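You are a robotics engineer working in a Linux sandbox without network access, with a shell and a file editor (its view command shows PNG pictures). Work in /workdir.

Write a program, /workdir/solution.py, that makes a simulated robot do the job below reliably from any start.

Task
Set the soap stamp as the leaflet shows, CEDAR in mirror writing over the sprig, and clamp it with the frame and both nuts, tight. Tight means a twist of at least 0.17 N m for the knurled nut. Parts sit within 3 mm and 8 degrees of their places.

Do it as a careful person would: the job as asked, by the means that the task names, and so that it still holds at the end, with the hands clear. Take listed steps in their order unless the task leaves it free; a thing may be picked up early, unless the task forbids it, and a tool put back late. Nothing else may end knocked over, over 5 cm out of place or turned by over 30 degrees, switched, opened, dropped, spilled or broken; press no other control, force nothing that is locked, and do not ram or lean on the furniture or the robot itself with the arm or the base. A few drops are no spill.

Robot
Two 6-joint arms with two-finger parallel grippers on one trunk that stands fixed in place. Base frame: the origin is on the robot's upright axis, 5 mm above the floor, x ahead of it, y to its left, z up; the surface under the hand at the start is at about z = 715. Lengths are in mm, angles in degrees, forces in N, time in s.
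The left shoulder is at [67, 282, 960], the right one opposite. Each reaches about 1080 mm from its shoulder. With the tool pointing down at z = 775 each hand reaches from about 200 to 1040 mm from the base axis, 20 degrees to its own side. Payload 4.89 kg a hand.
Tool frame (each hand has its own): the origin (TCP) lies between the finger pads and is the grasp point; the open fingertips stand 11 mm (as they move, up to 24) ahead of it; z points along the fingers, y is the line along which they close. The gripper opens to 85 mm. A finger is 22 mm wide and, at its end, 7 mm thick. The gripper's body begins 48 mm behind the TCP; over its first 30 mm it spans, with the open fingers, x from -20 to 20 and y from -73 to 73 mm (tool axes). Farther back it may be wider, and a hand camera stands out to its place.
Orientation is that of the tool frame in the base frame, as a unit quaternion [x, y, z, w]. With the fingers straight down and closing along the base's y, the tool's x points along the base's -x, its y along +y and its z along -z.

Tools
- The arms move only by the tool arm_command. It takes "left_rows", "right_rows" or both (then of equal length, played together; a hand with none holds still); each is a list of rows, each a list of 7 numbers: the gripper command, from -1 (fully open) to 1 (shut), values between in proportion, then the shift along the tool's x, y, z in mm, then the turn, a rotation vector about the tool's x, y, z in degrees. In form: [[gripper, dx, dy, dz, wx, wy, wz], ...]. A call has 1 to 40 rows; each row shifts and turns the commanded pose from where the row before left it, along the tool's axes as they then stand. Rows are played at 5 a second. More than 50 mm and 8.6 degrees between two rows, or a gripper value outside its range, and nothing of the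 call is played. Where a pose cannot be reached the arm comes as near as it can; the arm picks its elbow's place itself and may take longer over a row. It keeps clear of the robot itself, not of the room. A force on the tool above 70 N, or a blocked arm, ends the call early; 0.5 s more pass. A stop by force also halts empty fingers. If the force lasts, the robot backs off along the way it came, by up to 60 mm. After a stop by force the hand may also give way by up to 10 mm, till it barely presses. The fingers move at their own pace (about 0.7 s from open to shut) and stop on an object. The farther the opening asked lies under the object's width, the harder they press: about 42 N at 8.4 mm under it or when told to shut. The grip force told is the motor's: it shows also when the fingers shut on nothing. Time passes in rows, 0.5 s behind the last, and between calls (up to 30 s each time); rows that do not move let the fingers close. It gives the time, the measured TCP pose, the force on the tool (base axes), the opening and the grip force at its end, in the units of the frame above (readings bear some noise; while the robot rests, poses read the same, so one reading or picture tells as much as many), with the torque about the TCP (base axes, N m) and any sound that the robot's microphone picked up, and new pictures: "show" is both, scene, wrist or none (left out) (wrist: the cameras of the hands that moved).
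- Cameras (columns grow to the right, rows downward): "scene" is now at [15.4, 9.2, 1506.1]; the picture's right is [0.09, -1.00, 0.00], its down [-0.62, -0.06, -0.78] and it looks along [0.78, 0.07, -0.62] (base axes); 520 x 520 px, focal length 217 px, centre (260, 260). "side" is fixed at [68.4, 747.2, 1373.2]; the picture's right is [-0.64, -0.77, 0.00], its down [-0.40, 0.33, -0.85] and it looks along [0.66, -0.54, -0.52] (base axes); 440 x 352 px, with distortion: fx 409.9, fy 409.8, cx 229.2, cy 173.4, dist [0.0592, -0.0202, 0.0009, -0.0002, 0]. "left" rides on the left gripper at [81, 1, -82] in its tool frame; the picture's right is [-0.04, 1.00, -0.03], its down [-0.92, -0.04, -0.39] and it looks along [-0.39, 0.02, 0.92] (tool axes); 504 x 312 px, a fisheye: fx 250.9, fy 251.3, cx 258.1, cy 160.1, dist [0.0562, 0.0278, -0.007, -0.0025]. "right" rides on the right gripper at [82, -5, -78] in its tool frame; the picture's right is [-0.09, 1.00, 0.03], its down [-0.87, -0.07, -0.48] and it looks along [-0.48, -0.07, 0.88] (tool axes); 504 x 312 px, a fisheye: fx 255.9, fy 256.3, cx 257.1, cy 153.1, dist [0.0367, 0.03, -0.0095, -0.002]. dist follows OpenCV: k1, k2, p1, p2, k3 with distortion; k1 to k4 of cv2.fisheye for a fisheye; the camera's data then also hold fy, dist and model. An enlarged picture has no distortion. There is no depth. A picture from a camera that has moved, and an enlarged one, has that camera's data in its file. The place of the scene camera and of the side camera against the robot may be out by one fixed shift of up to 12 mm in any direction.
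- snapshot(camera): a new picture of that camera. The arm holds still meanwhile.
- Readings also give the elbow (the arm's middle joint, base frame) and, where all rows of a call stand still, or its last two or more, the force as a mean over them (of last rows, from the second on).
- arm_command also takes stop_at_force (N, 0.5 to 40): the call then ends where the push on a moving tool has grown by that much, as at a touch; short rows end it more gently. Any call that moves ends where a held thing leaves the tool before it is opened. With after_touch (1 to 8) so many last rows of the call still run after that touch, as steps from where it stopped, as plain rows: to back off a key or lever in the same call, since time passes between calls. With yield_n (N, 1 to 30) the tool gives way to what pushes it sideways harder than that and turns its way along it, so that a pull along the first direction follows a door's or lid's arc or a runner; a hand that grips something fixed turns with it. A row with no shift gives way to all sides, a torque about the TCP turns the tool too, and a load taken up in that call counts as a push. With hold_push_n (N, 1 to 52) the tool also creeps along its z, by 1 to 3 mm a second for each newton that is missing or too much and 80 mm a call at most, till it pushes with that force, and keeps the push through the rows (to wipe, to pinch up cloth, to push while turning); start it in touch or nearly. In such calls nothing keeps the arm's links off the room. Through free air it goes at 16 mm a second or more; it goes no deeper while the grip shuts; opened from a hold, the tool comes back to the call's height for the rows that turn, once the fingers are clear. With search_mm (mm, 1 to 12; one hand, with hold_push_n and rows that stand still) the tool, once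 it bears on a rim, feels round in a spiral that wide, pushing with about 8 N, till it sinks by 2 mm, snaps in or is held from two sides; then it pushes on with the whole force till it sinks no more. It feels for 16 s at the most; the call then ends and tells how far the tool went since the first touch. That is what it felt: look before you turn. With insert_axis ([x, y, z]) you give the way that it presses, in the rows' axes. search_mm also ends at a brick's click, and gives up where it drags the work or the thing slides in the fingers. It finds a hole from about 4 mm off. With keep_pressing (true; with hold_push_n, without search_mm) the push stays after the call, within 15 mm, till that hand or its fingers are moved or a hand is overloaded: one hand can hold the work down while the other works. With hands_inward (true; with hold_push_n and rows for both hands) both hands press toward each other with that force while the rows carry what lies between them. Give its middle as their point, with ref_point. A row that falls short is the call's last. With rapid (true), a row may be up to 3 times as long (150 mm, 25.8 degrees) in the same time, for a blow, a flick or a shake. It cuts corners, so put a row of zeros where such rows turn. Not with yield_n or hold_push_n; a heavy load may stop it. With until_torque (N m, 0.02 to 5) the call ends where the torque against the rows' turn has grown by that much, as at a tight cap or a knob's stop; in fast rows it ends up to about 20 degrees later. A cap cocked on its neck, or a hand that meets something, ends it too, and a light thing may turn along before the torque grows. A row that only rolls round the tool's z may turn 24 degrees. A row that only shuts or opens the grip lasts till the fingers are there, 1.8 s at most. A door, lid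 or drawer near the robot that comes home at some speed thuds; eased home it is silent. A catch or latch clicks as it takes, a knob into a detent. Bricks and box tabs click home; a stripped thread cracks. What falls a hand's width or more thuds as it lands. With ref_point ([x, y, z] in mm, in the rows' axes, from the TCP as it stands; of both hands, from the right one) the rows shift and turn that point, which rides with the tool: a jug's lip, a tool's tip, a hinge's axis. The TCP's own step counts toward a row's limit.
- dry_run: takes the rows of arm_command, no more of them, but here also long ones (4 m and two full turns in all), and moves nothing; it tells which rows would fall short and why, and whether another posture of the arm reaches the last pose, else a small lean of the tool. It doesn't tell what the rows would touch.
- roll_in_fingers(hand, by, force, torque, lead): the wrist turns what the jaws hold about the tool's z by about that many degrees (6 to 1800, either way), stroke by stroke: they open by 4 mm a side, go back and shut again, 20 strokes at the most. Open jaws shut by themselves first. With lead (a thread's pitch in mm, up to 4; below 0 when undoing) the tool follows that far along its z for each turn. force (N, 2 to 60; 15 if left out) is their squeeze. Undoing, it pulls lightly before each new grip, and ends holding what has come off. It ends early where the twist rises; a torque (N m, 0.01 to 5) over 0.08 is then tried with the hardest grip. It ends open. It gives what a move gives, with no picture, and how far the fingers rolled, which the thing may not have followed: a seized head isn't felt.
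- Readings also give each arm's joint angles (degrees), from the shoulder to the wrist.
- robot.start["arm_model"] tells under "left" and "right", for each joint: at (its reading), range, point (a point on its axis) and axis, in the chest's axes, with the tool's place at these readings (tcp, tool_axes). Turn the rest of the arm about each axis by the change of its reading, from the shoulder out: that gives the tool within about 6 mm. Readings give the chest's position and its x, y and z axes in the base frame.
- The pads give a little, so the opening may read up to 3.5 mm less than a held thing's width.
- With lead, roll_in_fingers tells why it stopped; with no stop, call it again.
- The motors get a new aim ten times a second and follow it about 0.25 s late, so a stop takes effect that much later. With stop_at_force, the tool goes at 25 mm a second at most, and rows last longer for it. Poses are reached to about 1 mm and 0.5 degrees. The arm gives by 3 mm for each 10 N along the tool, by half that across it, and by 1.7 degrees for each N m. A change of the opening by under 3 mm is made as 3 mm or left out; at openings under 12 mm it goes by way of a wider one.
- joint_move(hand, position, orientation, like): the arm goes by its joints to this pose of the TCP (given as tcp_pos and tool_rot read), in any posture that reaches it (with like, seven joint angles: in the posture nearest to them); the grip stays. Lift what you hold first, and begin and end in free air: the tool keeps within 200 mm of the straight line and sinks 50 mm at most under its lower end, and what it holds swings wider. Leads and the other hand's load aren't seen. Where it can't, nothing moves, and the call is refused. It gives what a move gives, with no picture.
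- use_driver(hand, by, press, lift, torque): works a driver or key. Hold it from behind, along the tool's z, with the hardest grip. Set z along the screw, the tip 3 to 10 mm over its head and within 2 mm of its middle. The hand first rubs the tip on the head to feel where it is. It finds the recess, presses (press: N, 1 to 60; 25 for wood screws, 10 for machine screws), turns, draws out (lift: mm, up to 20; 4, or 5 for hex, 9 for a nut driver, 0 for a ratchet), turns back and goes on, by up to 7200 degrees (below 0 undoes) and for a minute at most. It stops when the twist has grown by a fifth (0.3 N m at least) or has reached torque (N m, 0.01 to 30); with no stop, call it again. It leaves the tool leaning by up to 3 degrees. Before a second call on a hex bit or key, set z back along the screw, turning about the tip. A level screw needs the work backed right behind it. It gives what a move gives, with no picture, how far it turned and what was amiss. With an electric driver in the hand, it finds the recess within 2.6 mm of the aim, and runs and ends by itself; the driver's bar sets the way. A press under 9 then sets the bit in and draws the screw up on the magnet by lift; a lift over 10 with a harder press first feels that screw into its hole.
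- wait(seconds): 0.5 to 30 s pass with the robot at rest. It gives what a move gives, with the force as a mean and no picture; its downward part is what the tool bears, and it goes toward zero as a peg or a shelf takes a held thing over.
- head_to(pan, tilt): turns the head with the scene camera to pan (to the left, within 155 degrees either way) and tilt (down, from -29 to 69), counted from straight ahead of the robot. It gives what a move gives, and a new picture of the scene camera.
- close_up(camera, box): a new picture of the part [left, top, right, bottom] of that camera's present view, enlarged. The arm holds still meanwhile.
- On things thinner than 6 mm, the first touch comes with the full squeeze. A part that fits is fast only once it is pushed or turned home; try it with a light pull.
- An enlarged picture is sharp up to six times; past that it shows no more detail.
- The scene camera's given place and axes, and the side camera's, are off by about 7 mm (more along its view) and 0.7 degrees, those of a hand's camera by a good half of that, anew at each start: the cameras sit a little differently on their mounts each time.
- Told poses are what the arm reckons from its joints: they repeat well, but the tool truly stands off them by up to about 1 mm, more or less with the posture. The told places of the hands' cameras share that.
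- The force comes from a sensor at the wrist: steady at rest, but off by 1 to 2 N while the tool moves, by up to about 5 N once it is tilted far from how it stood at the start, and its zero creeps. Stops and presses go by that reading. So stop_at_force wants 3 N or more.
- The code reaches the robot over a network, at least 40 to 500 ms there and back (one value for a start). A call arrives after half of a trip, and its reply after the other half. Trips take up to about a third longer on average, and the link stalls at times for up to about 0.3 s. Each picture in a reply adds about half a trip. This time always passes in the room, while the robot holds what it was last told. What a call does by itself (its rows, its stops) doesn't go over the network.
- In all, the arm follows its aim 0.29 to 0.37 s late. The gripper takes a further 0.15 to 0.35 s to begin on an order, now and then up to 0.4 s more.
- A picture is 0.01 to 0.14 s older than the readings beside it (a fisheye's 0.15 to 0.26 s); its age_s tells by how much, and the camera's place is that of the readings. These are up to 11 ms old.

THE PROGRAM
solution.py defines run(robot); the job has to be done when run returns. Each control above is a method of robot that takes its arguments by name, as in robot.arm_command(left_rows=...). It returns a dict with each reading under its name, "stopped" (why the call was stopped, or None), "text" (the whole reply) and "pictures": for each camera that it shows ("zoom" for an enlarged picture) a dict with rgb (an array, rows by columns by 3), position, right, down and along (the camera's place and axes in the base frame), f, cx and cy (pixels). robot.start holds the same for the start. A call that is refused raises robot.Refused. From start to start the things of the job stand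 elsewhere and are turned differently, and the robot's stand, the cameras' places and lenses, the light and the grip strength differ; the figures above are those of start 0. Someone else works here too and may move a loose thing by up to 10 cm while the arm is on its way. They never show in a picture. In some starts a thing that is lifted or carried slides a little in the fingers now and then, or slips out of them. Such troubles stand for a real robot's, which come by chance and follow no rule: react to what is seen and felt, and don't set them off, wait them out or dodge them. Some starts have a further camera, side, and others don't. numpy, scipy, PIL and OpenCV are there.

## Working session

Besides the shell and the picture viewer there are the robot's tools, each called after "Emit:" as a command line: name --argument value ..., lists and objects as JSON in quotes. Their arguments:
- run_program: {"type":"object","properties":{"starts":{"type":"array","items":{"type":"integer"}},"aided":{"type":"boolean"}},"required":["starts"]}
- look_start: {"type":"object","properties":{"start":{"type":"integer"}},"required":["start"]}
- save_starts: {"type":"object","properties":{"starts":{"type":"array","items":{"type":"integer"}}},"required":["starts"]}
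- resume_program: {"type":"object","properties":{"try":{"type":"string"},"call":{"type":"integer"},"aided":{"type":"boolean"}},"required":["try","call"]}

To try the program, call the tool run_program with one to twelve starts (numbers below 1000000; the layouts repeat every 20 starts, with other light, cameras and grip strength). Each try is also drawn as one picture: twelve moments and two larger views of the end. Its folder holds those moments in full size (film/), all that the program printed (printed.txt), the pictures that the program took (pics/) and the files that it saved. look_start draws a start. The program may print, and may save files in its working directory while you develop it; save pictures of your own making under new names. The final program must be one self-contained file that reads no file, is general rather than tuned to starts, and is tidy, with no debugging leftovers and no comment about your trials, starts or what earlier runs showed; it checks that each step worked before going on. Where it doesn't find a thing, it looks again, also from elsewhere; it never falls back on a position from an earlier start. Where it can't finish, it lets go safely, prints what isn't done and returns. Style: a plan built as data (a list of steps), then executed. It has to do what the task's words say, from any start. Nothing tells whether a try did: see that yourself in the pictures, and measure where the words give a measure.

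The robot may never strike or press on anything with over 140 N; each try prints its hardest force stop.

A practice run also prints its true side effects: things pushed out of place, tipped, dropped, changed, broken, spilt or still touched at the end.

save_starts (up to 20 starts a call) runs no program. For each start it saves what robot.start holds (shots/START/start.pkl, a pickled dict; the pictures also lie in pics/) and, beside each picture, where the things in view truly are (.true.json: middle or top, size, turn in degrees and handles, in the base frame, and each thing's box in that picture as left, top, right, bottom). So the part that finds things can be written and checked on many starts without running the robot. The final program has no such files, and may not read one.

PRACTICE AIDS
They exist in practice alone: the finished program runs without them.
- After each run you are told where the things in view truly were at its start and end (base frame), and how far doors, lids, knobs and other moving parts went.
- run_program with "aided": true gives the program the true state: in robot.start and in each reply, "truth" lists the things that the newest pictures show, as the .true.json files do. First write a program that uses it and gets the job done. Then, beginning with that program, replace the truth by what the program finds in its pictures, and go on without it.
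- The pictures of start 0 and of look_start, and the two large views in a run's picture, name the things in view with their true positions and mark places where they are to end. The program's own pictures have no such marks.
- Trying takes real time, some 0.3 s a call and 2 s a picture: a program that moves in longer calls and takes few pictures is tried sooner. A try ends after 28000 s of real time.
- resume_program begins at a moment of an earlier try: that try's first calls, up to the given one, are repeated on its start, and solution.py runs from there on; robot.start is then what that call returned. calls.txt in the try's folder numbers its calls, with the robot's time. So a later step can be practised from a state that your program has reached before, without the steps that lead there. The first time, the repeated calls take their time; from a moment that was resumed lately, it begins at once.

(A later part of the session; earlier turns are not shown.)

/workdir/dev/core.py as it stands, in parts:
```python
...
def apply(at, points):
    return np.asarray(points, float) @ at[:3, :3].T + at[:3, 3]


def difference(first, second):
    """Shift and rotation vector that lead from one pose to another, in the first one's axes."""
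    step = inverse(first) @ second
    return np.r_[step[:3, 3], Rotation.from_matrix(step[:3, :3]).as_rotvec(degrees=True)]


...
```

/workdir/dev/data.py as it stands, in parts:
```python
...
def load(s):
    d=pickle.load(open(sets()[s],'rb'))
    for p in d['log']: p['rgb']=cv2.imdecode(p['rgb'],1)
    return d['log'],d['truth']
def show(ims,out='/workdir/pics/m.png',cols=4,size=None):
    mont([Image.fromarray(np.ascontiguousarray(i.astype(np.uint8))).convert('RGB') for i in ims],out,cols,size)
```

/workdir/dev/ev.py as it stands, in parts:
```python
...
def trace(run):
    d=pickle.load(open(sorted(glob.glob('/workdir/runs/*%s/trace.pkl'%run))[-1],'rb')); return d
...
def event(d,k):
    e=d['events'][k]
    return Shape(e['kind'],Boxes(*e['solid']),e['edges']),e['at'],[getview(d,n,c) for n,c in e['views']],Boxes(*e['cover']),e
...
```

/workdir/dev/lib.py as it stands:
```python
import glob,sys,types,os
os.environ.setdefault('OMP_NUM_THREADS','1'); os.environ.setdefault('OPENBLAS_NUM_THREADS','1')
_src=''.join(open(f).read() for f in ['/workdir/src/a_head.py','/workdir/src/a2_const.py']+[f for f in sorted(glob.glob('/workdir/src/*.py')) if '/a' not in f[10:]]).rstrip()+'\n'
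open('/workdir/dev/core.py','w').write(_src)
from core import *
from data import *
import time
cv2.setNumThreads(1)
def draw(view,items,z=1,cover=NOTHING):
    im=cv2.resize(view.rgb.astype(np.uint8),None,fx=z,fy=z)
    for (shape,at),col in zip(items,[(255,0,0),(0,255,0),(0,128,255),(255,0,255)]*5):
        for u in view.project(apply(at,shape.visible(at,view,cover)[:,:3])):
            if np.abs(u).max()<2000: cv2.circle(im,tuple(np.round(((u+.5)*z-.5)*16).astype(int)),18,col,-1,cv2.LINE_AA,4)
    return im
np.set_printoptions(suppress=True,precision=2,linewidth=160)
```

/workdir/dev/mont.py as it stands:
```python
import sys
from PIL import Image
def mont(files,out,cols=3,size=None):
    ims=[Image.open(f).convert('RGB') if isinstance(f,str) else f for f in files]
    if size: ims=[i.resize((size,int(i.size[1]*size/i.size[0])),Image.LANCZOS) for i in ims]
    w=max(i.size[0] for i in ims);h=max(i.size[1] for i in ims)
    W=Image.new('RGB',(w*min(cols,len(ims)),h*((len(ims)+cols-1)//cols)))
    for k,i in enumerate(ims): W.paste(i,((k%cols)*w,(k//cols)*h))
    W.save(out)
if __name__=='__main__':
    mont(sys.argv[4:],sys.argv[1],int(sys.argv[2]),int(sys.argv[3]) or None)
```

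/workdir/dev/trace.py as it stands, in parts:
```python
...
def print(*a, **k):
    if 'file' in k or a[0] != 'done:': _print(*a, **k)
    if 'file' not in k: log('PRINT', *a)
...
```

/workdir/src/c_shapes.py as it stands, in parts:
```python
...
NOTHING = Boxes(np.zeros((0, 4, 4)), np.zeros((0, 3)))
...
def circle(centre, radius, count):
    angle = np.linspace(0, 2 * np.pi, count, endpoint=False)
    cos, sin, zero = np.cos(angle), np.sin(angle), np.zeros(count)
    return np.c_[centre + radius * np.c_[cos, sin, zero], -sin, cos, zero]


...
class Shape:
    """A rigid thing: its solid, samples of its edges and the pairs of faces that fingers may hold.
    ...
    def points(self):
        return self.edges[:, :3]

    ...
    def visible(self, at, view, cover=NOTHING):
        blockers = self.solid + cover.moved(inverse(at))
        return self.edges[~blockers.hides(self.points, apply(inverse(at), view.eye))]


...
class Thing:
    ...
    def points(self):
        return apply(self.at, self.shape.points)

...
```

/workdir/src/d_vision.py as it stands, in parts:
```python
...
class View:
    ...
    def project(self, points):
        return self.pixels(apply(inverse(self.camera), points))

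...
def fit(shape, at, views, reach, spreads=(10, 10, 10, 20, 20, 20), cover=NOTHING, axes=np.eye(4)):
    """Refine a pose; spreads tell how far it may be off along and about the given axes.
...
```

```bash
cd /workdir; grep -v NOTE runs/011_start1/trace.txt | grep -E "calibrate|locate inspect|choose_move|PRINT|restage|inspect ->|sight_load" | sed 's/array//g; s/  */ /g' | cut -c1-200 | sed -n '4,60p'; python3 -c "
import json;d=json.load(open('/workdir/shots/1/pics/000_scene.true.json'));print([ (t.get('name')) for t in (d if isinstance(d,list) else d.get('things'))])"
```

```text
 34 140 calibrate -> (([-0.77, 1.51, 2.76, 0.37, 0.06, -0.06]), ([880.66, 45.9 , 754.13]), np.float64(-83.11), np.float64(0.9869)) (0s)
 40 156 PRINT done: measure the holder
 51 211 locate inspect frame 0.88 [ 247.98 25.7 -4.9 0.04 0.45 -140.67] ev14
 51 211 inspect -> ('frame', 'frame', 0) (33s)
 59 242 locate inspect letter 0.84 [-250.19 -74.85 -3.53 0.32 0.15 158.68] ev15
 59 242 inspect -> ('letter', 'A', 0) (30s)
 65 266 locate inspect letter 0.78 [-270.67 99.21 -13.16 -81.22 60.11 82.18] ev16
 65 266 inspect -> ('letter', None, 90) (24s)
 72 291 locate inspect sprig 0.52 [ 262.06 -131.59 -29.94 -76.74 161.04 12.61] ev17
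 72 318 locate inspect sprig 0.65 [ 263.34 -129.69 -31.33 -151.26 -70.33 -16.19] ev18
 72 318 inspect -> ('sprig', None, 163) (52s)
 79 353 locate inspect letter 0.84 [-338.35 83.86 -3.49 0.05 0.46 -168.4 ] ev19
 79 353 inspect -> ('letter', 'D', 0) (35s)
 85 370 locate inspect letter 0.87 [-361.15 21.4 -3.71 0.59 -0.06 -133.28] ev20
 85 370 inspect -> ('letter', 'E', 0) (17s)
 92 391 locate inspect nut 0.93 [359.3 -54.91 -15.04 -0.58 -0.47 -56.93] ev21
 92 391 inspect -> ('nut', 'nut', 0) (20s)
 99 413 locate inspect letter 0.80 [-221.7 113.24 -3.45 0.73 0.54 -124.25] ev22
 99 413 inspect -> ('letter', 'C', 0) (22s)
 106 434 locate inspect nut 0.85 [ 305.39 -104.31 -14.78 -1.06 0.29 83.18] ev23
 106 434 inspect -> ('nut', 'nut', 0) (21s)
 106 434 restage 
 106 434 choose_move -> None (1s)
 106 435 choose_move -> (None, 'left', 'grip', ([ 21.27, 0. , -6.81, -0. , -90. , -0. ]), 'merit 1.01 open +14', 'pick', ([ 3., -0., 0., 21.]), 28, 'put', ([-18., -0., -0., -2.]), 88) (1s)
 118 474 fit sight_load letter 0.63 moved [ 1.36 0.04 0.41 -0.02 3.55 -0. ] at [ -0.11 -82.75 9.13] ev27
 118 475 locate sight_load letter 0.64 [ -0.64 -83.83 9.99 -48.38 78.8 50.01] ev28
 119 478 move restage l at [ -0.06 -83.28 -8.5 ] err [-0.02 0.65 0.12] F [-0.1 0.3 0.1] gap 17.6 
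 120 483 move restage l at [ -0.21 -83.77 -14. ] err [-0.18 0.16 2.62] F [0.3 0.6 1.3] gap 17.6 in row 12 (left hand): FORCE as was asked; the commanded pose now lies on the row's line, 
 130 509 locate inspect letter 0.77 [ -0.75 -84.38 -13.66 -48.49 79.28 48.98] ev29
 130 509 inspect -> ('letter', None, 90) (21s)
 130 509 restage 
 130 509 choose_move -> None (0s)
 130 511 choose_move -> (None, 'left', 'grip', ([ 21.27, 0. , -6.81, -0. , -90. , -0. ]), 'merit 1.01 open +14', 'pick', ([-18., -0., -0., -2.]), 89, 'put', ([-18., -0., -0., -2.]), 88) (1s)
 141 543 fit sight_load letter 0.63 moved [ 0.92 -0.04 -0.1 -0.01 3.52 -0. ] at [ -0.99 -83.56 9.7 ] ev33
 141 544 locate sight_load letter 0.64 [ -1.5 -84.53 10.48 -47.65 78.21 49.66] ev34
 142 548 move restage l at [ 0.26 -83.72 -8.05] err [0.32 0.24 0.56] F [0. 0.3 0.4] gap 17.6 
 143 553 move restage l at [ -0.04 -83.68 -13.55] err [0.03 0.28 3.06] F [0.1 0.2 1.1] gap 17.6 in row 12 (left hand): FORCE as was asked; the commanded pose now lies on the row's line, 
 153 578 locate inspect letter 0.78 [ -0.67 -83.86 -13.65 -48.66 78.74 49.08] ev35
 153 578 inspect -> ('letter', None, 90) (21s)
 153 578 restage 
 153 578 choose_move -> None (0s)
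 153 579 choose_move -> (None, 'left', 'grip', ([ 21.27, 0. , -6.81, -0. , -90. , -0. ]), 'merit 1.01 open +14', 'pick', ([-18., -0., -0., -2.]), 89, 'put', ([-18., -0., -0., -2.]), 88) (1s)
 164 612 fit sight_load letter 0.63 moved [ 1.14 -0.02 0.32 -0.01 3.29 0.01] at [ 0.84 -83.25 10.07] ev39
 164 613 locate sight_load letter 0.64 [ 0.34 -84.27 10.91 -48.87 79.39 49.24] ev40
 165 617 move restage l at [ 0.35 -83.27 -7.72] err [0.32 0.58 0.92] F [-0.5 0.5 0. ] gap 17.6 
 166 621 move restage l at [ 0.34 -84.01 -13.41] err [ 0.34 -0.13 3.22] F [0.1 0.5 1.4] gap 17.6 in row 11 (left hand): FORCE as was asked; the commanded pose now lies on the row's line, 
 176 646 locate inspect letter 0.77 [ -0.36 -84.39 -13.53 -48.99 78.74 49.04] ev41
 176 646 inspect -> ('letter', None, 90) (20s)
 176 646 restage 
 176 646 choose_move -> None (0s)
 176 647 choose_move -> (None, 'left', 'grip', ([ 21.27, 0. , -6.81, -0. , -90. , -0. ]), 'merit 1.01 open +14', 'pick', ([-18., -0., -0., -2.]), 89, 'put', ([-18., -0., -0., -2.]), 88) (1s)
 187 679 fit sight_load letter 0.62 moved [ 0.96 -0. 0.58 -0.01 3.4 0. ] at [ 0.25 -83.72 10.07] ev45
 187 680 locate sight_load letter 0.65 [ -0.29 -84.76 10.91 -48.15 78.4 49.48] ev46
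 188 685 move restage l at [ -0.38 -83.86 -8.16] err [-0.29 -0.05 0.48] F [-0.3 0.5 0.1] gap 18.0 
 189 691 move restage l at [ 0.08 -82.9 -13.38] err [-0.07 0.93 3.28] F [-0.2 0.2 1.2] gap 17.6 in row 12 (left hand): FORCE as was asked; the commanded pose now lies on the row's line, 
 199 720 locate inspect letter 0.76 [ -0.82 -83.16 -13.58 -48.2 79.28 49.25] ev47
 199 720 inspect -> ('letter', None, 90) (24s)
['letter block', 'letter block', 'letter block', 'letter block', 'letter block', 'sprig block', 'clamp frame', 'knurled nut', 'knurled nut', 'type holder']
```

```bash
cd /workdir/dev; cat data.py | head -50; python3 -c "
import cv2,numpy as np
ims=[cv2.imread('/workdir/shots/%d/pics/000_scene.png'%s)[170:430,90:430] for s in (11,13,7,1,19,0)]
ims=[cv2.resize(i,None,fx=1.4,fy=1.4) for i in ims]
cv2.imwrite('/workdir/pics/m.png',np.vstack([np.hstack(ims[:3]),np.hstack(ims[3:])]))"
```

```text
import pickle,glob,cv2,numpy as np,re
from PIL import Image
from mont import mont
def sets():
    return {int(re.search(r'start(\d+)',f).group(1)):f for f in sorted(glob.glob('/workdir/runs/*/data.pkl'))}
def load(s):
    d=pickle.load(open(sets()[s],'rb'))
    for p in d['log']: p['rgb']=cv2.imdecode(p['rgb'],1)
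    return d['log'],d['truth']
def show(ims,out='/workdir/pics/m.png',cols=4,size=None):
    mont([Image.fromarray(np.ascontiguousarray(i.astype(np.uint8))).convert('RGB') for i in ims],out,cols,size)
```

View /workdir/pics/m.png

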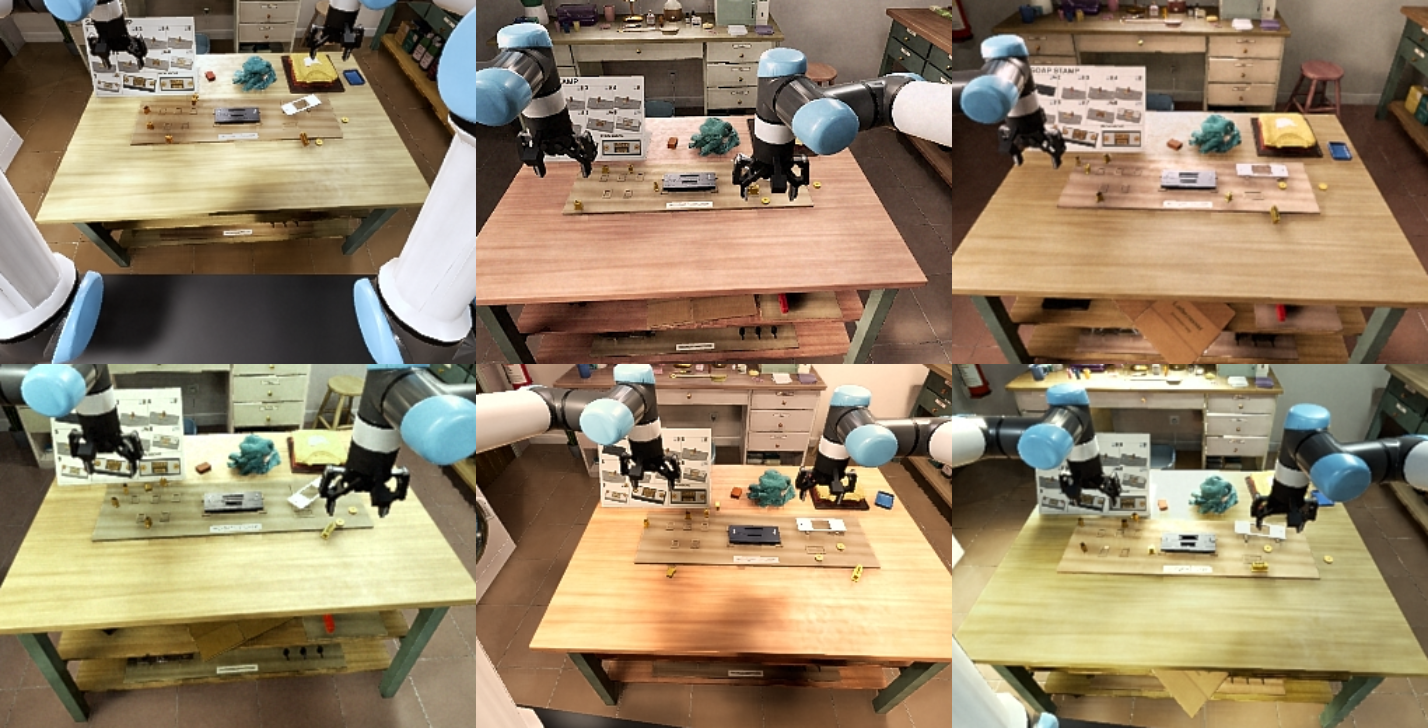

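```bash
cd /workdir; for s in 8 10 19; do echo == $s; grep -v NOTE runs/011_start$s/trace.txt | grep -E "sight_load nut|PRINT screw|choose_move -> \('nut" | sed 's/array//g; s/  */ /g' | cut -c1-150 | head -12; done; echo; for s in 1 2 3 6 7 8 10 11 13 17 18 19; do echo -n "$s: "; grep "fit sight_load" runs/011_start$s/trace.txt | awk '{printf "%s%s ", substr($5,1,1), $6}'; echo; done
```

```text
== 8
 318 1377 choose_move -> ('nut', 'right', 'grip', ([ -0. , -0. , -22.57, -0. , -0. , -160. ]), 'merit 0.68 open +14', 'pick', ([-2., 0., -0., 3.]), 43
 329 1433 fit sight_load nut 0.63 moved [ 0.51 0.2 -0.09 0.11 0.3 0. ] at [-67.88 0.53 35.48] ev105
 329 1433 locate sight_load nut 0.58 [-67.96 0.07 36.04 28.35 33.93 -38.04] ev106
 343 1811 choose_move -> ('nut', 'right', 'grip', ([ -0. , 0. , -21.82, 0. , 0. , 100. ]), 'merit 0.77 open +8', 'pick', ([-11., 0., 0., 77.]), 272, '
 354 1850 fit sight_load nut 0.46 moved [-0.39 0.02 -0.54 0.06 -0.01 0. ] at [69.15 1.34 34.81] ev115
 354 1851 locate sight_load nut 0.46 [ 69.07 1.48 34.63 -0.36 0.09 -140.09] ev116
 354 1851 PRINT screw the right nut tight: the nut is not seen in the fingers
 376 1936 choose_move -> ('nut', 'right', 'grip', ([ -0. , -0. , -21.82, -0. , -0. , -180. ]), 'merit 0.77 open +14', 'pick', ([25., 0., 0., -9.]), 20
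 388 1991 fit sight_load nut 0.45 moved [ 0.18 0.61 -0.62 0. 0.16 -0. ] at [68.8 0.25 35.46] ev126
 388 1991 locate sight_load nut 0.46 [ 68.8 0.28 35.43 0.33 0.31 -60.05] ev127
 388 1991 PRINT screw the right nut tight: the nut is not seen in the fingers
 410 2067 choose_move -> ('nut', 'right', 'grip', ([ -0. , 0. , -21.82, 0. , 0. , 160. ]), 'merit 0.77 open +14', 'pick', ([25., 0., 0., 2.]), 202, 'p
== 10
 359 1466 choose_move -> ('nut', 'right', 'grip', ([-21.37, 0. , 4.54, 0. , 102. , 0. ]), 'merit 1.03 open +14', 'pick', ([-6., 12., -3., 16.]), 268, 
 370 1527 fit sight_load nut 0.84 moved [ 0.21 0.68 1.31 -0.1 -0.65 0.02] at [ -1.79 -80.77 19.66] ev110
 370 1528 locate sight_load nut 0.84 [ -1.77 -80.77 19.63 56.93 -77.15 56.03] ev111
 381 1576 choose_move -> ('nut', 'left', 'grip', ([-19.59, 0. , -0. , 0. , 90. , 0. ]), 'merit 1.05 open +14', 'pick', ([-22., 0., -0., 1.]), 142, 'pu
 393 1624 fit sight_load nut 0.39 moved [-0.79 -1.19 0.09 -0.01 -0.83 -0. ] at [ 0.85 -80.58 17.16] ev116
 393 1625 locate sight_load nut 0.36 [ 0.45 -82.36 19.59 57.69 -78.25 55.54] ev117
 393 1625 PRINT screw the left nut tight: the nut is not seen in the fingers
 423 1732 choose_move -> ('nut', 'left', 'grip', ([-19.59, 0. , -0. , 0. , 90. , 0. ]), 'merit 1.05 open +14', 'pick', ([-22., 0., -0., 2.]), 141, 'pu
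 434 1773 fit sight_load nut 0.41 moved [ 0.36 -1.02 -0.38 -0. -0.49 -0. ] at [ 0.64 -79. 18.54] ev128
 434 1774 locate sight_load nut 0.37 [ 0.26 -80.66 20.88 57.1 -77.58 56.03] ev129
 434 1774 PRINT screw the left nut tight: the nut is not seen in the fingers
 464 1881 choose_move -> ('nut', 'left', 'grip', ([-19.59, 0. , -0. , 0. , 90. , 0. ]), 'merit 1.05 open +14', 'pick', ([-22., 0., -0., 1.]), 141, 'pu
== 19
 358 1538 choose_move -> ('nut', 'right', 'grip', ([ -0. , -0. , -23.33, -0. , -0. , -120. ]), 'merit 0.61 open +14', 'pick', ([ 3., 0., -0., -5.]), 3
 369 1587 fit sight_load nut 0.73 moved [-0.05 0.26 -0.09 -0.42 -0.24 -0. ] at [-67.61 0.72 35.94] ev118
 369 1587 locate sight_load nut 0.51 [-67.76 0.95 34.03 30.01 11.05 -19.55] ev119
 382 1918 choose_move -> ('nut', 'right', 'grip', ([ -0. , -0. , -22.58, -0. , -0. , -140. ]), 'merit 0.68 open +14', 'pick', ([-4., 0., -0., -0.]), 2
 393 1960 fit sight_load nut 0.42 moved [-1.07 1.45 -0.91 -0.2 -0.23 -0. ] at [67.93 2.2 35.79] ev128
 393 1961 locate sight_load nut 0.42 [ 67.9 2.39 35.56 -0.1 0.08 -40.13] ev129
 393 1961 PRINT screw the right nut tight: the nut is not seen in the fingers
 415 2043 choose_move -> ('nut', 'right', 'grip', ([ -0. , -0. , -22.58, -0. , -0. , -160. ]), 'merit 0.68 open +14', 'pick', ([21., 0., -0., -8.]), 2
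 426 2089 fit sight_load nut 0.43 moved [-1.29 0.66 -1.04 -0.12 -0.33 0. ] at [68.07 1.62 34.61] ev139
 426 2089 locate sight_load nut 0.43 [ 68.06 1.76 34.44 -0.17 -0.23 -60. ] ev140
 426 2089 PRINT screw the right nut tight: the nut is not seen in the fingers
 448 2174 choose_move -> ('nut', 'right', 'grip', ([ -0. , -0. , -22.58, -0. , -0. , -140. ]), 'merit 0.68 open +14', 'pick', ([21., 0., -0., 3.]), 24

1: l0.63 l0.63 l0.63 l0.62 l0.62 l0.64 l0.62 l0.62 l0.63 l0.63 l0.63 l0.63 l0.63 l0.64 l0.60 l0.63 l0.62 l0.64 l0.63 l0.62 l0.63 l0.63 l0.63 l0.61 l0.61 l0.61 l0.62 l0.61 
2: l0.73 l0.84 l0.75 l0.69 l0.79 l0.69 s0.68 f0.75 n0.84 n0.81 
3: l0.77 l0.77 l0.74 l0.72 l0.74 l0.72 s0.81 s0.67 f0.78 n0.73 n0.83 
6: l0.75 l0.62 l0.80 l0.56 l0.77 l0.77 l0.70 s0.81 f0.80 f0.57 f0.38 
7: l0.84 l0.78 l0.76 l0.72 l0.74 s0.71 
8: l0.76 l0.79 l0.80 l0.71 l0.72 s0.75 f0.78 n0.63 n0.46 n0.45 n0.45 n0.46 
10: l0.87 l0.81 l0.90 l0.85 l0.73 s0.79 f0.80 n0.84 n0.39 n0.41 n0.37 n0.39 
11: l0.77 l0.77 l0.71 l0.72 l0.68 s0.82 f0.84 n0.81 n0.83 
13: l0.67 l0.85 l0.84 l0.81 l0.80 s0.84 s0.69 
17: l0.81 l0.79 l0.75 l0.66 l0.65 s0.61 f0.76 n0.82 
18: l0.68 l0.79 l0.75 l0.78 l0.76 l0.71 l0.78 s0.79 f0.88 n0.82 n0.81 
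19: l0.74 l0.76 l0.83 l0.69 l0.75 l0.69 l0.81 l0.73 s0.67 s0.68 f0.84 n0.73 n0.42 n0.43 n0.42 n0.77 
```

```bash
cd /workdir/dev; python3 - <<'E'
from ev import *
ims=[]
for run,k in (('011_start8',115),('011_start10',116),('011_start19',128),('011_start8',105)):
    d=trace(run); sh,at,views,cover,e=event(d,k)
    for v in views:
        u=v.project(apply(at,sh.points)); c=(u.min(0)+u.max(0))/2; h=(u.max(0)-u.min(0)).max()*3/2
        z=max(1,round(250/h)); im=draw(v,[(sh,at)],z,cover)
        ims.append(cv2.getRectSubPix(im,(500,500),tuple(float(x) for x in c*z)))
        print(len(sh.visible(at,v,cover)),end=' ')
show(ims,cols=4,size=340)
E
```

```text
4 57 0 57 5 53 20 53 
```

View /workdir/pics/m.png

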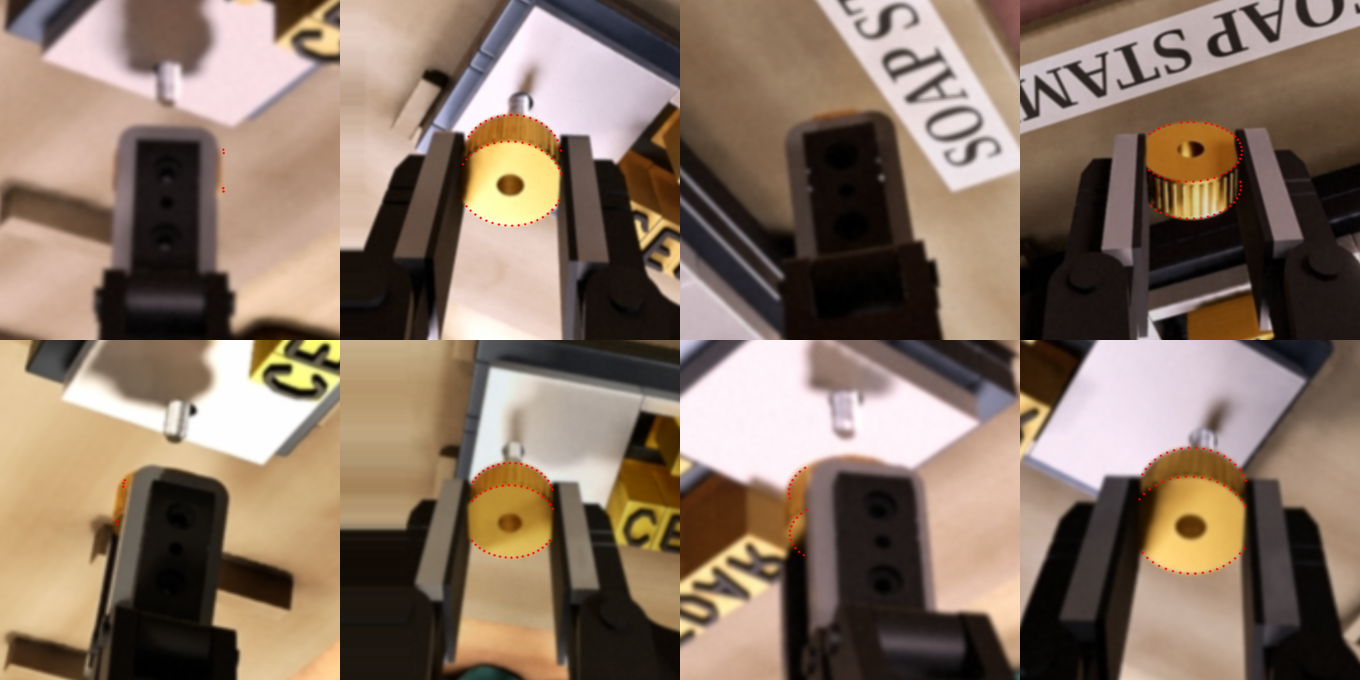

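```bash
cd /workdir; for s in 6 8 10 19; do echo == $s; grep -v NOTE runs/011_start$s/trace.txt | sed 's/array//g; s/  */ /g' | grep -E "choose_move|sight_load|move (take|travel|lower_in)|PRINT" | grep -B5 -E "PRINT.*(left the tool|slipped|slid|not seen in the f|squarely)" | grep -v -E "nut is not seen" | cut -c1-175 | head -$([ $s = 6 ] && echo 45 || echo 13); done
```

```text
== 6
 40 143 PRINT done: measure the holder
 111 469 choose_move -> ('R', 'left', 'grip', ([ -0. , -0.74, -23.94, -1.57, -1.57, -89.99]), 'merit 1.20 open +14', 'pick', ([-0., -0., 2., 84.]), 25, 'put', ([-19., -2., 1.,
 115 480 move take l at [-312.14 110.92 43.18] err [0.57 0.76 0.28] F [-0.2 0.3 0.1] gap 26.2 
 116 483 move take l at [-312.15 110.42 21.68] err [0.56 0.26 0.78] F [-0.3 0.7 -0.3] gap 26.2 
 118 489 move take l at [-313.25 110.29 19.45] err [ 0.18 -0.33 -2.5 ] F [-0.2 0.3 -0.2] gap 3.1 in row 6 (left hand): the held thing left the tool; the commanded pose is now 
 118 489 PRINT set the letter R: the part slipped out of the fingers
--
 305 1298 choose_move -> ('E', 'right', 'grip', ([ -8. , 0. , -19.45, 0. , 0. , 0. ]), 'merit 0.86 open +14', 'pick', ([ 14., 0., -0., -68.]), 163, 'put', ([ 16., 0., -0., -10
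 310 1329 move take r at [ 75.29 -94.83 36.28] err [ 0.64 0.29 -0.89] F [-0.4 1.1 0.6] gap 30.8 
 311 1332 move take r at [ 75.3 -94.63 14.68] err [ 0.64 0.49 -0.49] F [ 0.5 0.3 -0.8] gap 30.8 
 313 1338 move take r at [ 68.36 -99.36 20.09] err [ 0.16 0.37 -0.6 ] F [ 0.6 -0.6 -0.7] gap 16.8 
 314 1342 move travel r at [14.2 12.76 49.56] err [0.06 0.34 0.05] F [ 0.2 0.7 -0.1] gap 5.6 in row 10 (right hand): the held thing left the tool; the commanded pose is now th
 314 1342 PRINT set the letter E: the right arm was stopped on its way (stopped in row 10 (right hand): the held thing left the tool; the commanded pose is now the measured on
--
 462 1932 choose_move -> ('frame', 'right', 'grip', ([ -0. , -0. , -19.63, -0. , -0. , -180. ]), 'merit 0.74 open +14', 'pick', ([ 3., 0., -4., -26.]), 93, 'put', ([18., -0., 
 466 1952 move take r at [234.78 22.24 34.48] err [-0.3 0.35 0.11] F [-0.5 0. 1.3] gap 68.2 
 467 1956 move take r at [236.03 20.21 12.68] err [-0.33 -1.11 0.26] F [ 0.3 -0.1 -0.2] gap 68.2 
 469 1963 move take r at [236.09 21.92 17.64] err [-0.32 0.08 -0.15] F [-0.2 0. -0.7] gap 54.2 
 470 1967 move travel r at [168.45 15.95 44.49] err [166.44 14.77 4.73] F [0.9 0. 0.7] gap 44.4 in row 6 (right hand): the held thing left the tool; the commanded pose is now 
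 470 1967 PRINT lay the frame on: the right arm was stopped on its way (stopped in row 6 (right hand): the held thing left the tool; the commanded pose is now the measured one
 500 2059 choose_move -> ('frame', 'right', 'grip', ([ -0. , -0. , -18.88, -0. , -0. , -180. ]), 'merit 0.87 open +14', 'pick', ([ 1., -1., 9., -5.]), 104, 'put', ([18., -0., 
 504 2071 move take r at [206.05 17.24 33.38] err [ 0.32 0.16 -0.15] F [1.2 0. 0.7] gap 68.2 
 505 2073 move take r at [202.95 17.31 12.08] err [ 0.78 -0.08 0.26] F [0.4 0.4 0.9] gap 68.2 
 507 2080 move take r at [203.93 17.41 17.07] err [ 0.07 0.15 -0.67] F [ 1. 0.6 -0.5] gap 54.2 
 508 2084 move travel r at [82.85 6.23 45.76] err [84.14 6.39 5.98] F [1.1 0.8 1.4] gap 44.4 in row 10 (right hand): the held thing left the tool; the commanded pose is now th
 508 2084 PRINT lay the frame on: the right arm was stopped on its way (stopped in row 10 (right hand): the held thing left the tool; the commanded pose is now the measured on
--
 558 2243 move lower_in r at [ 0.34 0.52 23.91] err [0.37 0.52 0.17] F [ 0. -0.5 0.4] gap 54.2 
 559 2249 move lower_in r at [ 0.11 0.4 16.81] err [ 0.07 0.43 14.57] F [-0.3 1.2 -0.1] gap 54.2 in row 10 (right hand): FORCE as was asked; the commanded pose now lies on the
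 560 2252 move lower_in r at [ 0.63 0.11 40.11] err [ 0.59 -0.31 0.37] F [ 0.8 0.2 -0.2] gap 54.2 
 563 2257 fit sight_load frame 0.38 moved [ 0.93 0.07 -0.81 0.04 3.5 -0.22] at [ 1.43 -0.04 39.53] ev156
 563 2258 locate sight_load frame 0.77 [ 0.64 -0.17 41.08 0.2 9.25 0.02] ev157
 563 2258 PRINT lay the frame on: the part has slid too far in the fingers
== 8
 259 1131 PRINT done: set the sprig
 259 1141 choose_move -> ('frame', 'right', 'grip', ([ 0. , 0. , -18.65, 0. , 0. , 0. ]), 'merit 0.96 open +14', 'pick', ([ 3., -0., -0., 36.]), 213, 'put', ([22., -0., 0., 63
 263 1156 move take r at [250.02 48.09 35.91] err [-0.16 -0.61 -0.73] F [ 1. -0.7 0.1] gap 69.3 
 264 1159 move take r at [249.97 48.58 13.81] err [-0.21 -0.11 -0.83] F [ 0.7 -0.5 0.1] gap 69.3 
 266 1165 move take r at [250.37 48.22 18.39] err [ 0.38 -0.33 -2.6 ] F [ 0.5 -0.3 -0.7] gap 45.1 in row 5 (right hand): the held thing left the tool; the commanded pose is no
 266 1165 PRINT lay the frame on: the part slipped out of the fingers
--
 347 1823 move take r at [412.34 25.36 17.71] err [ 0.47 -0.25 -0.7 ] F [ 1. 0.2 -0.5] gap 31.8 
 348 1827 move take r at [412.43 25.47 -3.79] err [ 0.56 -0.14 -0.2 ] F [ 1. -0.2 -0.2] gap 31.8 
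 350 1833 move take r at [411.89 25.67 -0.42] err [ 0.02 -0.07 0. ] F [ 1.2 0.4 -1.1] gap 23.1 
 354 1850 fit sight_load nut 0.46 moved [-0.39 0.02 -0.54 0.06 -0.01 0. ] at [69.15 1.34 34.81] ev115
 354 1851 locate sight_load nut 0.46 [ 69.07 1.48 34.63 -0.36 0.09 -140.09] ev116
--
== 10
 133 509 choose_move -> ('A', 'left', 'grip', ([ -8. , -0. , -19.45, -0. , -0. , -180. ]), 'merit 0.87 open +14', 'pick', ([ 3., 0., 0., 17.]), 263, 'put', ([-20., 0., 0., 107
 137 525 move take l at [-315.03 -104.16 37.86] err [ 0.12 -0.3 0.24] F [0.4 0. 0.7] gap 30.9 
 138 528 move take l at [-314.83 -104.05 16.46] err [ 0.32 -0.19 0.84] F [ 0.4 -0.3 0.6] gap 30.9 
 140 534 move take l at [-318.2 -96.52 21.93] err [-0.27 -0.04 0.8 ] F [ 0.8 0. -0.5] gap 16.7 
 141 536 move travel l at [-261.98 -75.55 69.83] err [-255.26 -94.49 20.39] F [ 0.2 -0.3 0.1] gap 7.5 in row 5 (left hand): the held thing left the tool; the commanded pose is
 141 536 PRINT set the letter A: the left arm was stopped on its way (stopped in row 5 (left hand): the held thing left the tool; the commanded pose is now the measured one)
--
 385 1594 move take l at [ -3.45 -79.9 33.36] err [-0.68 -0.82 0.04] F [ 0.9 -0.9 0.7] gap 38.1 
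 386 1598 move take l at [ -3.06 -79.78 12.16] err [-0.28 -0.7 0.84] F [ 1. -1. 0.4] gap 38.1 
 388 1607 move take l at [ -2.84 -78.99 17.83] err [0.04 0.02 1.1 ] F [ 1.1 -1. -0.2] gap 21.8 
 393 1624 fit sight_load nut 0.39 moved [-0.79 -1.19 0.09 -0.01 -0.83 -0. ] at [ 0.85 -80.58 17.16] ev116
 393 1625 locate sight_load nut 0.36 [ 0.45 -82.36 19.59 57.69 -78.25 55.54] ev117
--
== 19
 386 1931 move take r at [282.2 -41.85 30.33] err [-0.06 0.31 -0.02] F [0.3 0. 0.1] gap 37.5 
 387 1934 move take r at [282.5 -41.78 9.13] err [0.25 0.39 0.78] F [0.1 0.1 0.1] gap 37.5 
 389 1942 move take r at [282.26 -42.45 11.07] err [-0.19 -0.39 0.3 ] F [ 0.2 0. -0.7] gap 22.0 
 393 1960 fit sight_load nut 0.42 moved [-1.07 1.45 -0.91 -0.2 -0.23 -0. ] at [67.93 2.2 35.79] ev128
 393 1961 locate sight_load nut 0.42 [ 67.9 2.39 35.56 -0.1 0.08 -40.13] ev129
--
 419 2062 move take r at [ 0.18 -79.65 30.23] err [ 0.52 0. -0.16] F [0.2 0.2 0.1] gap 38.1 
 420 2065 move take r at [ 0.19 -79.55 7.73] err [ 0.53 0.1 -0.66] F [ 0.3 -0.3 0.3] gap 38.1 
 422 2072 move take r at [ 1.18 -79.87 10.3 ] err [ 1.09 -0.41 -0.5 ] F [ 0.3 0.1 -0.5] gap 22.0 
 426 2089 fit sight_load nut 0.43 moved [-1.29 0.66 -1.04 -0.12 -0.33 0. ] at [68.07 1.62 34.61] ev139
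 426 2089 locate sight_load nut 0.43 [ 68.06 1.76 34.44 -0.17 -0.23 -60. ] ev140
--
 452 2193 move take r at [ 0.21 -80.46 30.23] err [ 0.23 0.17 -0.4 ] F [-0.1 -0.1 0.5] gap 38.1 
```

```bash
cd /workdir; grep -v NOTE runs/011_start6/trace.txt | sed 's/array//g; s/  */ /g' | awk '$1>=528 && $1<=563' | grep -v -E "set_fingers|read_sign" | cut -c1-165; grep -E "fit anchor" runs/011_start6/trace.txt | sed 's/  */ /g' | awk 'NR%6==0' | cut -c1-80
```

```text
 532 2151 locate inspect nut 0.90 [399.39 30.2 -25.45 -0.55 1.55 128.78] ev143
 532 2151 inspect -> ('nut', 'nut', 0) (18s)
 532 2151 inspect (([ 215.56, -241.9 , -17.19]), ['nut'])
 538 2169 locate inspect nut 0.94 [ 219.38 -232.07 -25.4 -0.96 0.77 88.66] ev144
 538 2169 inspect -> ('nut', 'nut', 0) (17s)
 538 2176 choose_move -> ('frame', 'right', 'grip', ([ -0. , -0. , -19.63, -0. , -0. , -180. ]), 'merit 0.74 open +14', 'pick', ([ 8., -1., 9., 35.]), 86, 'put', ([1
 538 2176 take 
 540 2186 fit take frame 0.87 moved [ 0.05 -0.3 -0.01 0. 0.02 -0.04] at [109.84 11.7 -0.58] ev145
 542 2190 move take r at [114.53 13.35 40.58] err [-0.36 -0.07 -0.07] F [1.5 1.1 0.5] gap 68.2 
 543 2193 move take r at [112.38 11.51 18.38] err [-0.56 -0.19 -0.42] F [0.4 0.8 0.5] gap 68.2 
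 545 2200 move take r at [112.69 13.29 23.87] err [ 0.85 -0.12 -0.41] F [ 0.8 0.8 -0.7] gap 54.2 
 545 2200 lower_in 
 549 2216 fit anchor holder 0.79 moved [-0.71 0.43 0.05 -0. -0. -0. ] at [-0.71 0.43 0.05] ev146
 549 2216 fit anchor holder 0.69 moved [ 0.5 -0.15 0.02 0. -0. -0.01] at [ 0.5 -0.15 0.02] ev147
 549 2216 fit sight_load frame 0.80 moved [-0.7 -0.13 0. -0.02 0.31 0.29] at [-0.34 -0.47 39.99] ev148
 549 2217 locate sight_load frame 0.80 [-0.33 -0.47 40.01 0.13 0.21 0.29] ev149
 550 2220 move lower_in r at [-0.28 -0.11 27.74] err [-0.23 0. -0.5 ] F [0.2 0.3 0.5] gap 54.2 
 551 2223 move lower_in r at [ 0.19 0.3 24.04] err [0.08 0.2 0.3 ] F [-0.4 0.4 1.5] gap 54.2 
 552 2228 move lower_in r at [-0.29 0.08 20.84] err [-0.33 0.01 18.6 ] F [ 0.4 0.2 -0.1] gap 54.2 in row 7 (right hand): FORCE as was asked; the commanded pose now l
 553 2231 move lower_in r at [-0.09 0.37 40.04] err [0.21 0.3 0.3 ] F [ 0.4 0.4 -0.4] gap 54.2 
 556 2235 fit anchor holder 0.78 moved [-0.59 0.31 -0.01 -0. 0. -0. ] at [-0.59 0.31 -0.01] ev150
 556 2235 fit anchor holder 0.68 moved [ 0.48 -0.21 0. 0. -0. 0.04] at [ 0.48 -0.21 0. ] ev151
 556 2235 fit sight_load frame 0.57 moved [-0.23 0.16 0.66 0.06 4.81 0.05] at [-0.41 0.31 40.96] ev152
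 556 2236 locate sight_load frame 0.81 [ 0.15 0.27 41.19 0.28 5.81 0.07] ev153
 557 2240 move lower_in r at [ 0.13 0.07 28.71] err [0.16 0.23 0.47] F [0.1 0.3 1. ] gap 54.2 
 558 2243 move lower_in r at [ 0.34 0.52 23.91] err [0.37 0.52 0.17] F [ 0. -0.5 0.4] gap 54.2 
 559 2249 move lower_in r at [ 0.11 0.4 16.81] err [ 0.07 0.43 14.57] F [-0.3 1.2 -0.1] gap 54.2 in row 10 (right hand): FORCE as was asked; the commanded pose now l
 560 2252 move lower_in r at [ 0.63 0.11 40.11] err [ 0.59 -0.31 0.37] F [ 0.8 0.2 -0.2] gap 54.2 
 563 2257 fit anchor holder 0.76 moved [-0.58 0.17 -0.05 -0. 0. -0.02] at [-0.58 0.17 -0.05] ev154
 563 2257 fit anchor holder 0.81 moved [-0.31 0.02 0.03 0. 0. 0.09] at [-0.31 0.02 0.03] ev155
 563 2257 fit sight_load frame 0.38 moved [ 0.93 0.07 -0.81 0.04 3.5 -0.22] at [ 1.43 -0.04 39.53] ev156
 563 2258 locate sight_load frame 0.77 [ 0.64 -0.17 41.08 0.2 9.25 0.02] ev157
 563 2258 PRINT lay the frame on: the part has slid too far in the fingers
 563 2258 recover 
 228 921 fit anchor holder 0.91 moved [ 0.15 0.67 0.08 -0.01 0.01 0.08] at [0.15
 278 1149 fit anchor holder 0.91 moved [-0.57 -0.3 -0.16 -0. 0. -0.07] at [-0.57
 321 1363 fit anchor holder 0.91 moved [-1.37 -0.72 0.02 0. 0. -0.08] at [-1.37 
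 413 1734 fit anchor holder 0.91 moved [-1.19 -0.52 -0.07 0. -0. -0.1 ] at [-1.1
 451 1882 fit anchor holder 0.93 moved [-1.18 -0.32 -0.12 -0.01 -0. 0.33] at [-1
 515 2098 fit anchor holder 0.81 moved [-1.37 -0.61 -0.12 -0. -0. -0.14] at [-1.
 563 2257 fit anchor holder 0.81 moved [-0.31 0.02 0.03 0. 0. 0.09] at [-0.31 0.
```

```bash
cd /workdir/dev; python3 ev.py 011_start6 148 153 crop=1.15 cols=4 size=440
```

```text
(no output)
```

View /workdir/pics/m.png

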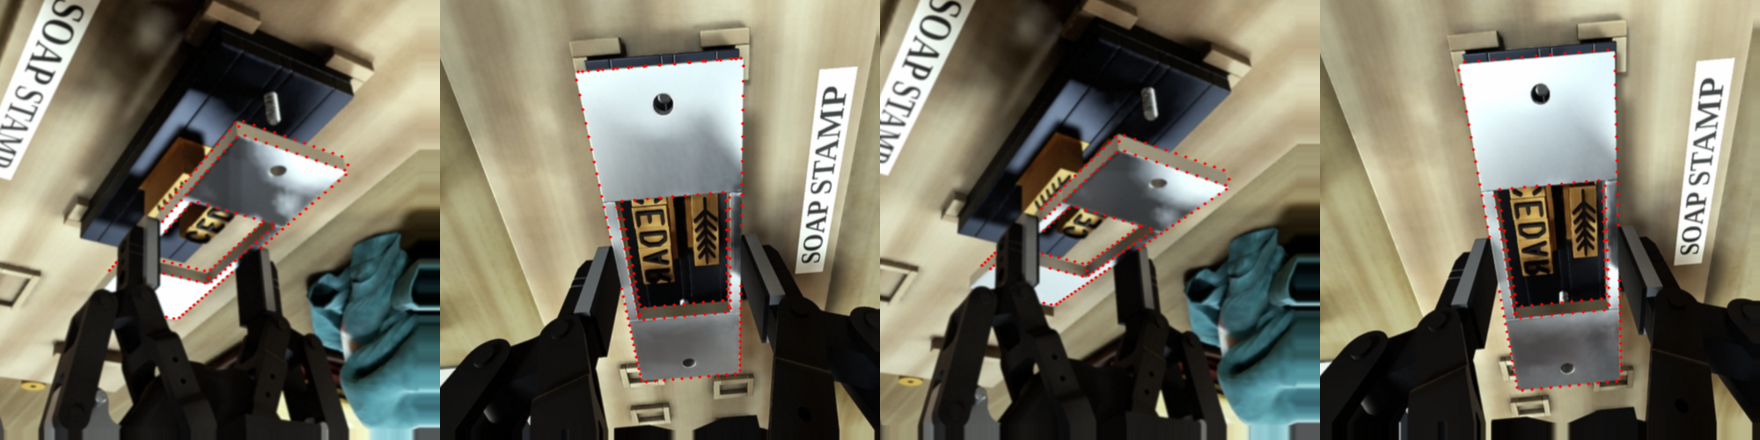

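```bash
cd /workdir/dev; python3 - <<'E'
from ev import *
ims=[]
d=trace('011_start6')
for k,kh in ((148,146),):
    sh,at,views,cover,e=event(d,k)
    hs,hat,_,_,eh=event(d,kh); H=eh['start']
    for v in views:
        print(fit(sh,at,[v],0.5,(.01,)*6,cover)[1])
        u=v.project(apply(at,[[-60,0,-12]]))[0]; z=4
        im=draw(v,[(sh,at),(hs,H)],z,cover)
        ims.append(cv2.getRectSubPix(im,(700,700),tuple(float(x) for x in u*z)))
    a2,s=fit(sh,at,views,2,cover=cover); print(difference(H,a2),s)
show(ims,cols=2,size=600)
E
```

```text
0.6682444152453612
0.9329384782314367
[-0.32 -0.49 40.02 -0.14  0.21  0.36] 0.80900935238097
```

View /workdir/pics/m.png

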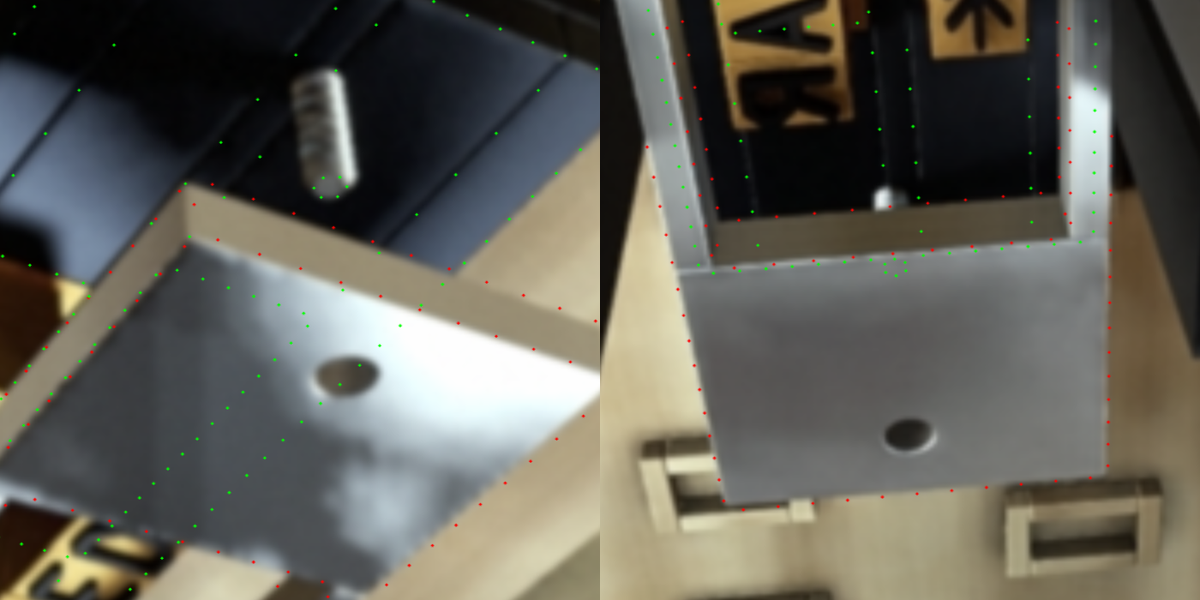

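```bash
cd /workdir/dev; ls ../runs/011_start6 ../runs/011_start6/film | tr '\n' ' '; python3 - <<'E'
from ev import *
ims=[]
d=trace('011_start6')
for k,kh in ((148,146),(153,150)):
    sh,at,views,cover,e=event(d,k)
    hs,hat,_,_,eh=event(d,kh); H=eh['start']
    s=hs.points[:,0].max()/90
    holes=Shape('x',NOTHING,np.vstack([circle((sd*72*s,0,4*s),3.5*s,14) for sd in (-1,1)]))
    for v,x in ((views[0],-72),(views[1],-72),(views[1],72)):
        u=v.project(apply(at,[[x*s,0,4]]))[0]; z=8
        im=draw(v,[(holes,at)],z)
        ims.append(cv2.getRectSubPix(im,(300,300),tuple(float(x) for x in u*z)))
print(s)
show(ims,cols=6,size=250)
E
grep -A3 -E "^55[0-2] " ../runs/011_start6/calls.txt | cut -c1-300 | head
```

```text
../runs/011_start6: calls.txt film film.png pics printed.txt solution.py trace.pkl trace.txt  ../runs/011_start6/film: 00_0s.png 01_37s.png 02_88s.png 03_149s.png 04_243s.png 05_342s.png 06_551s.png 07_786s.png 08_1033s.png 09_1231s.png 10_1452s.png 11_1653s.png 0.9348166393663381
550 1592.3 s arm_command
551 1594.2 s arm_command
552 1596.2 s arm_command
553 1598.2 s arm_command
554 1600.0 s arm_command
555 1600.1 s close_up
```

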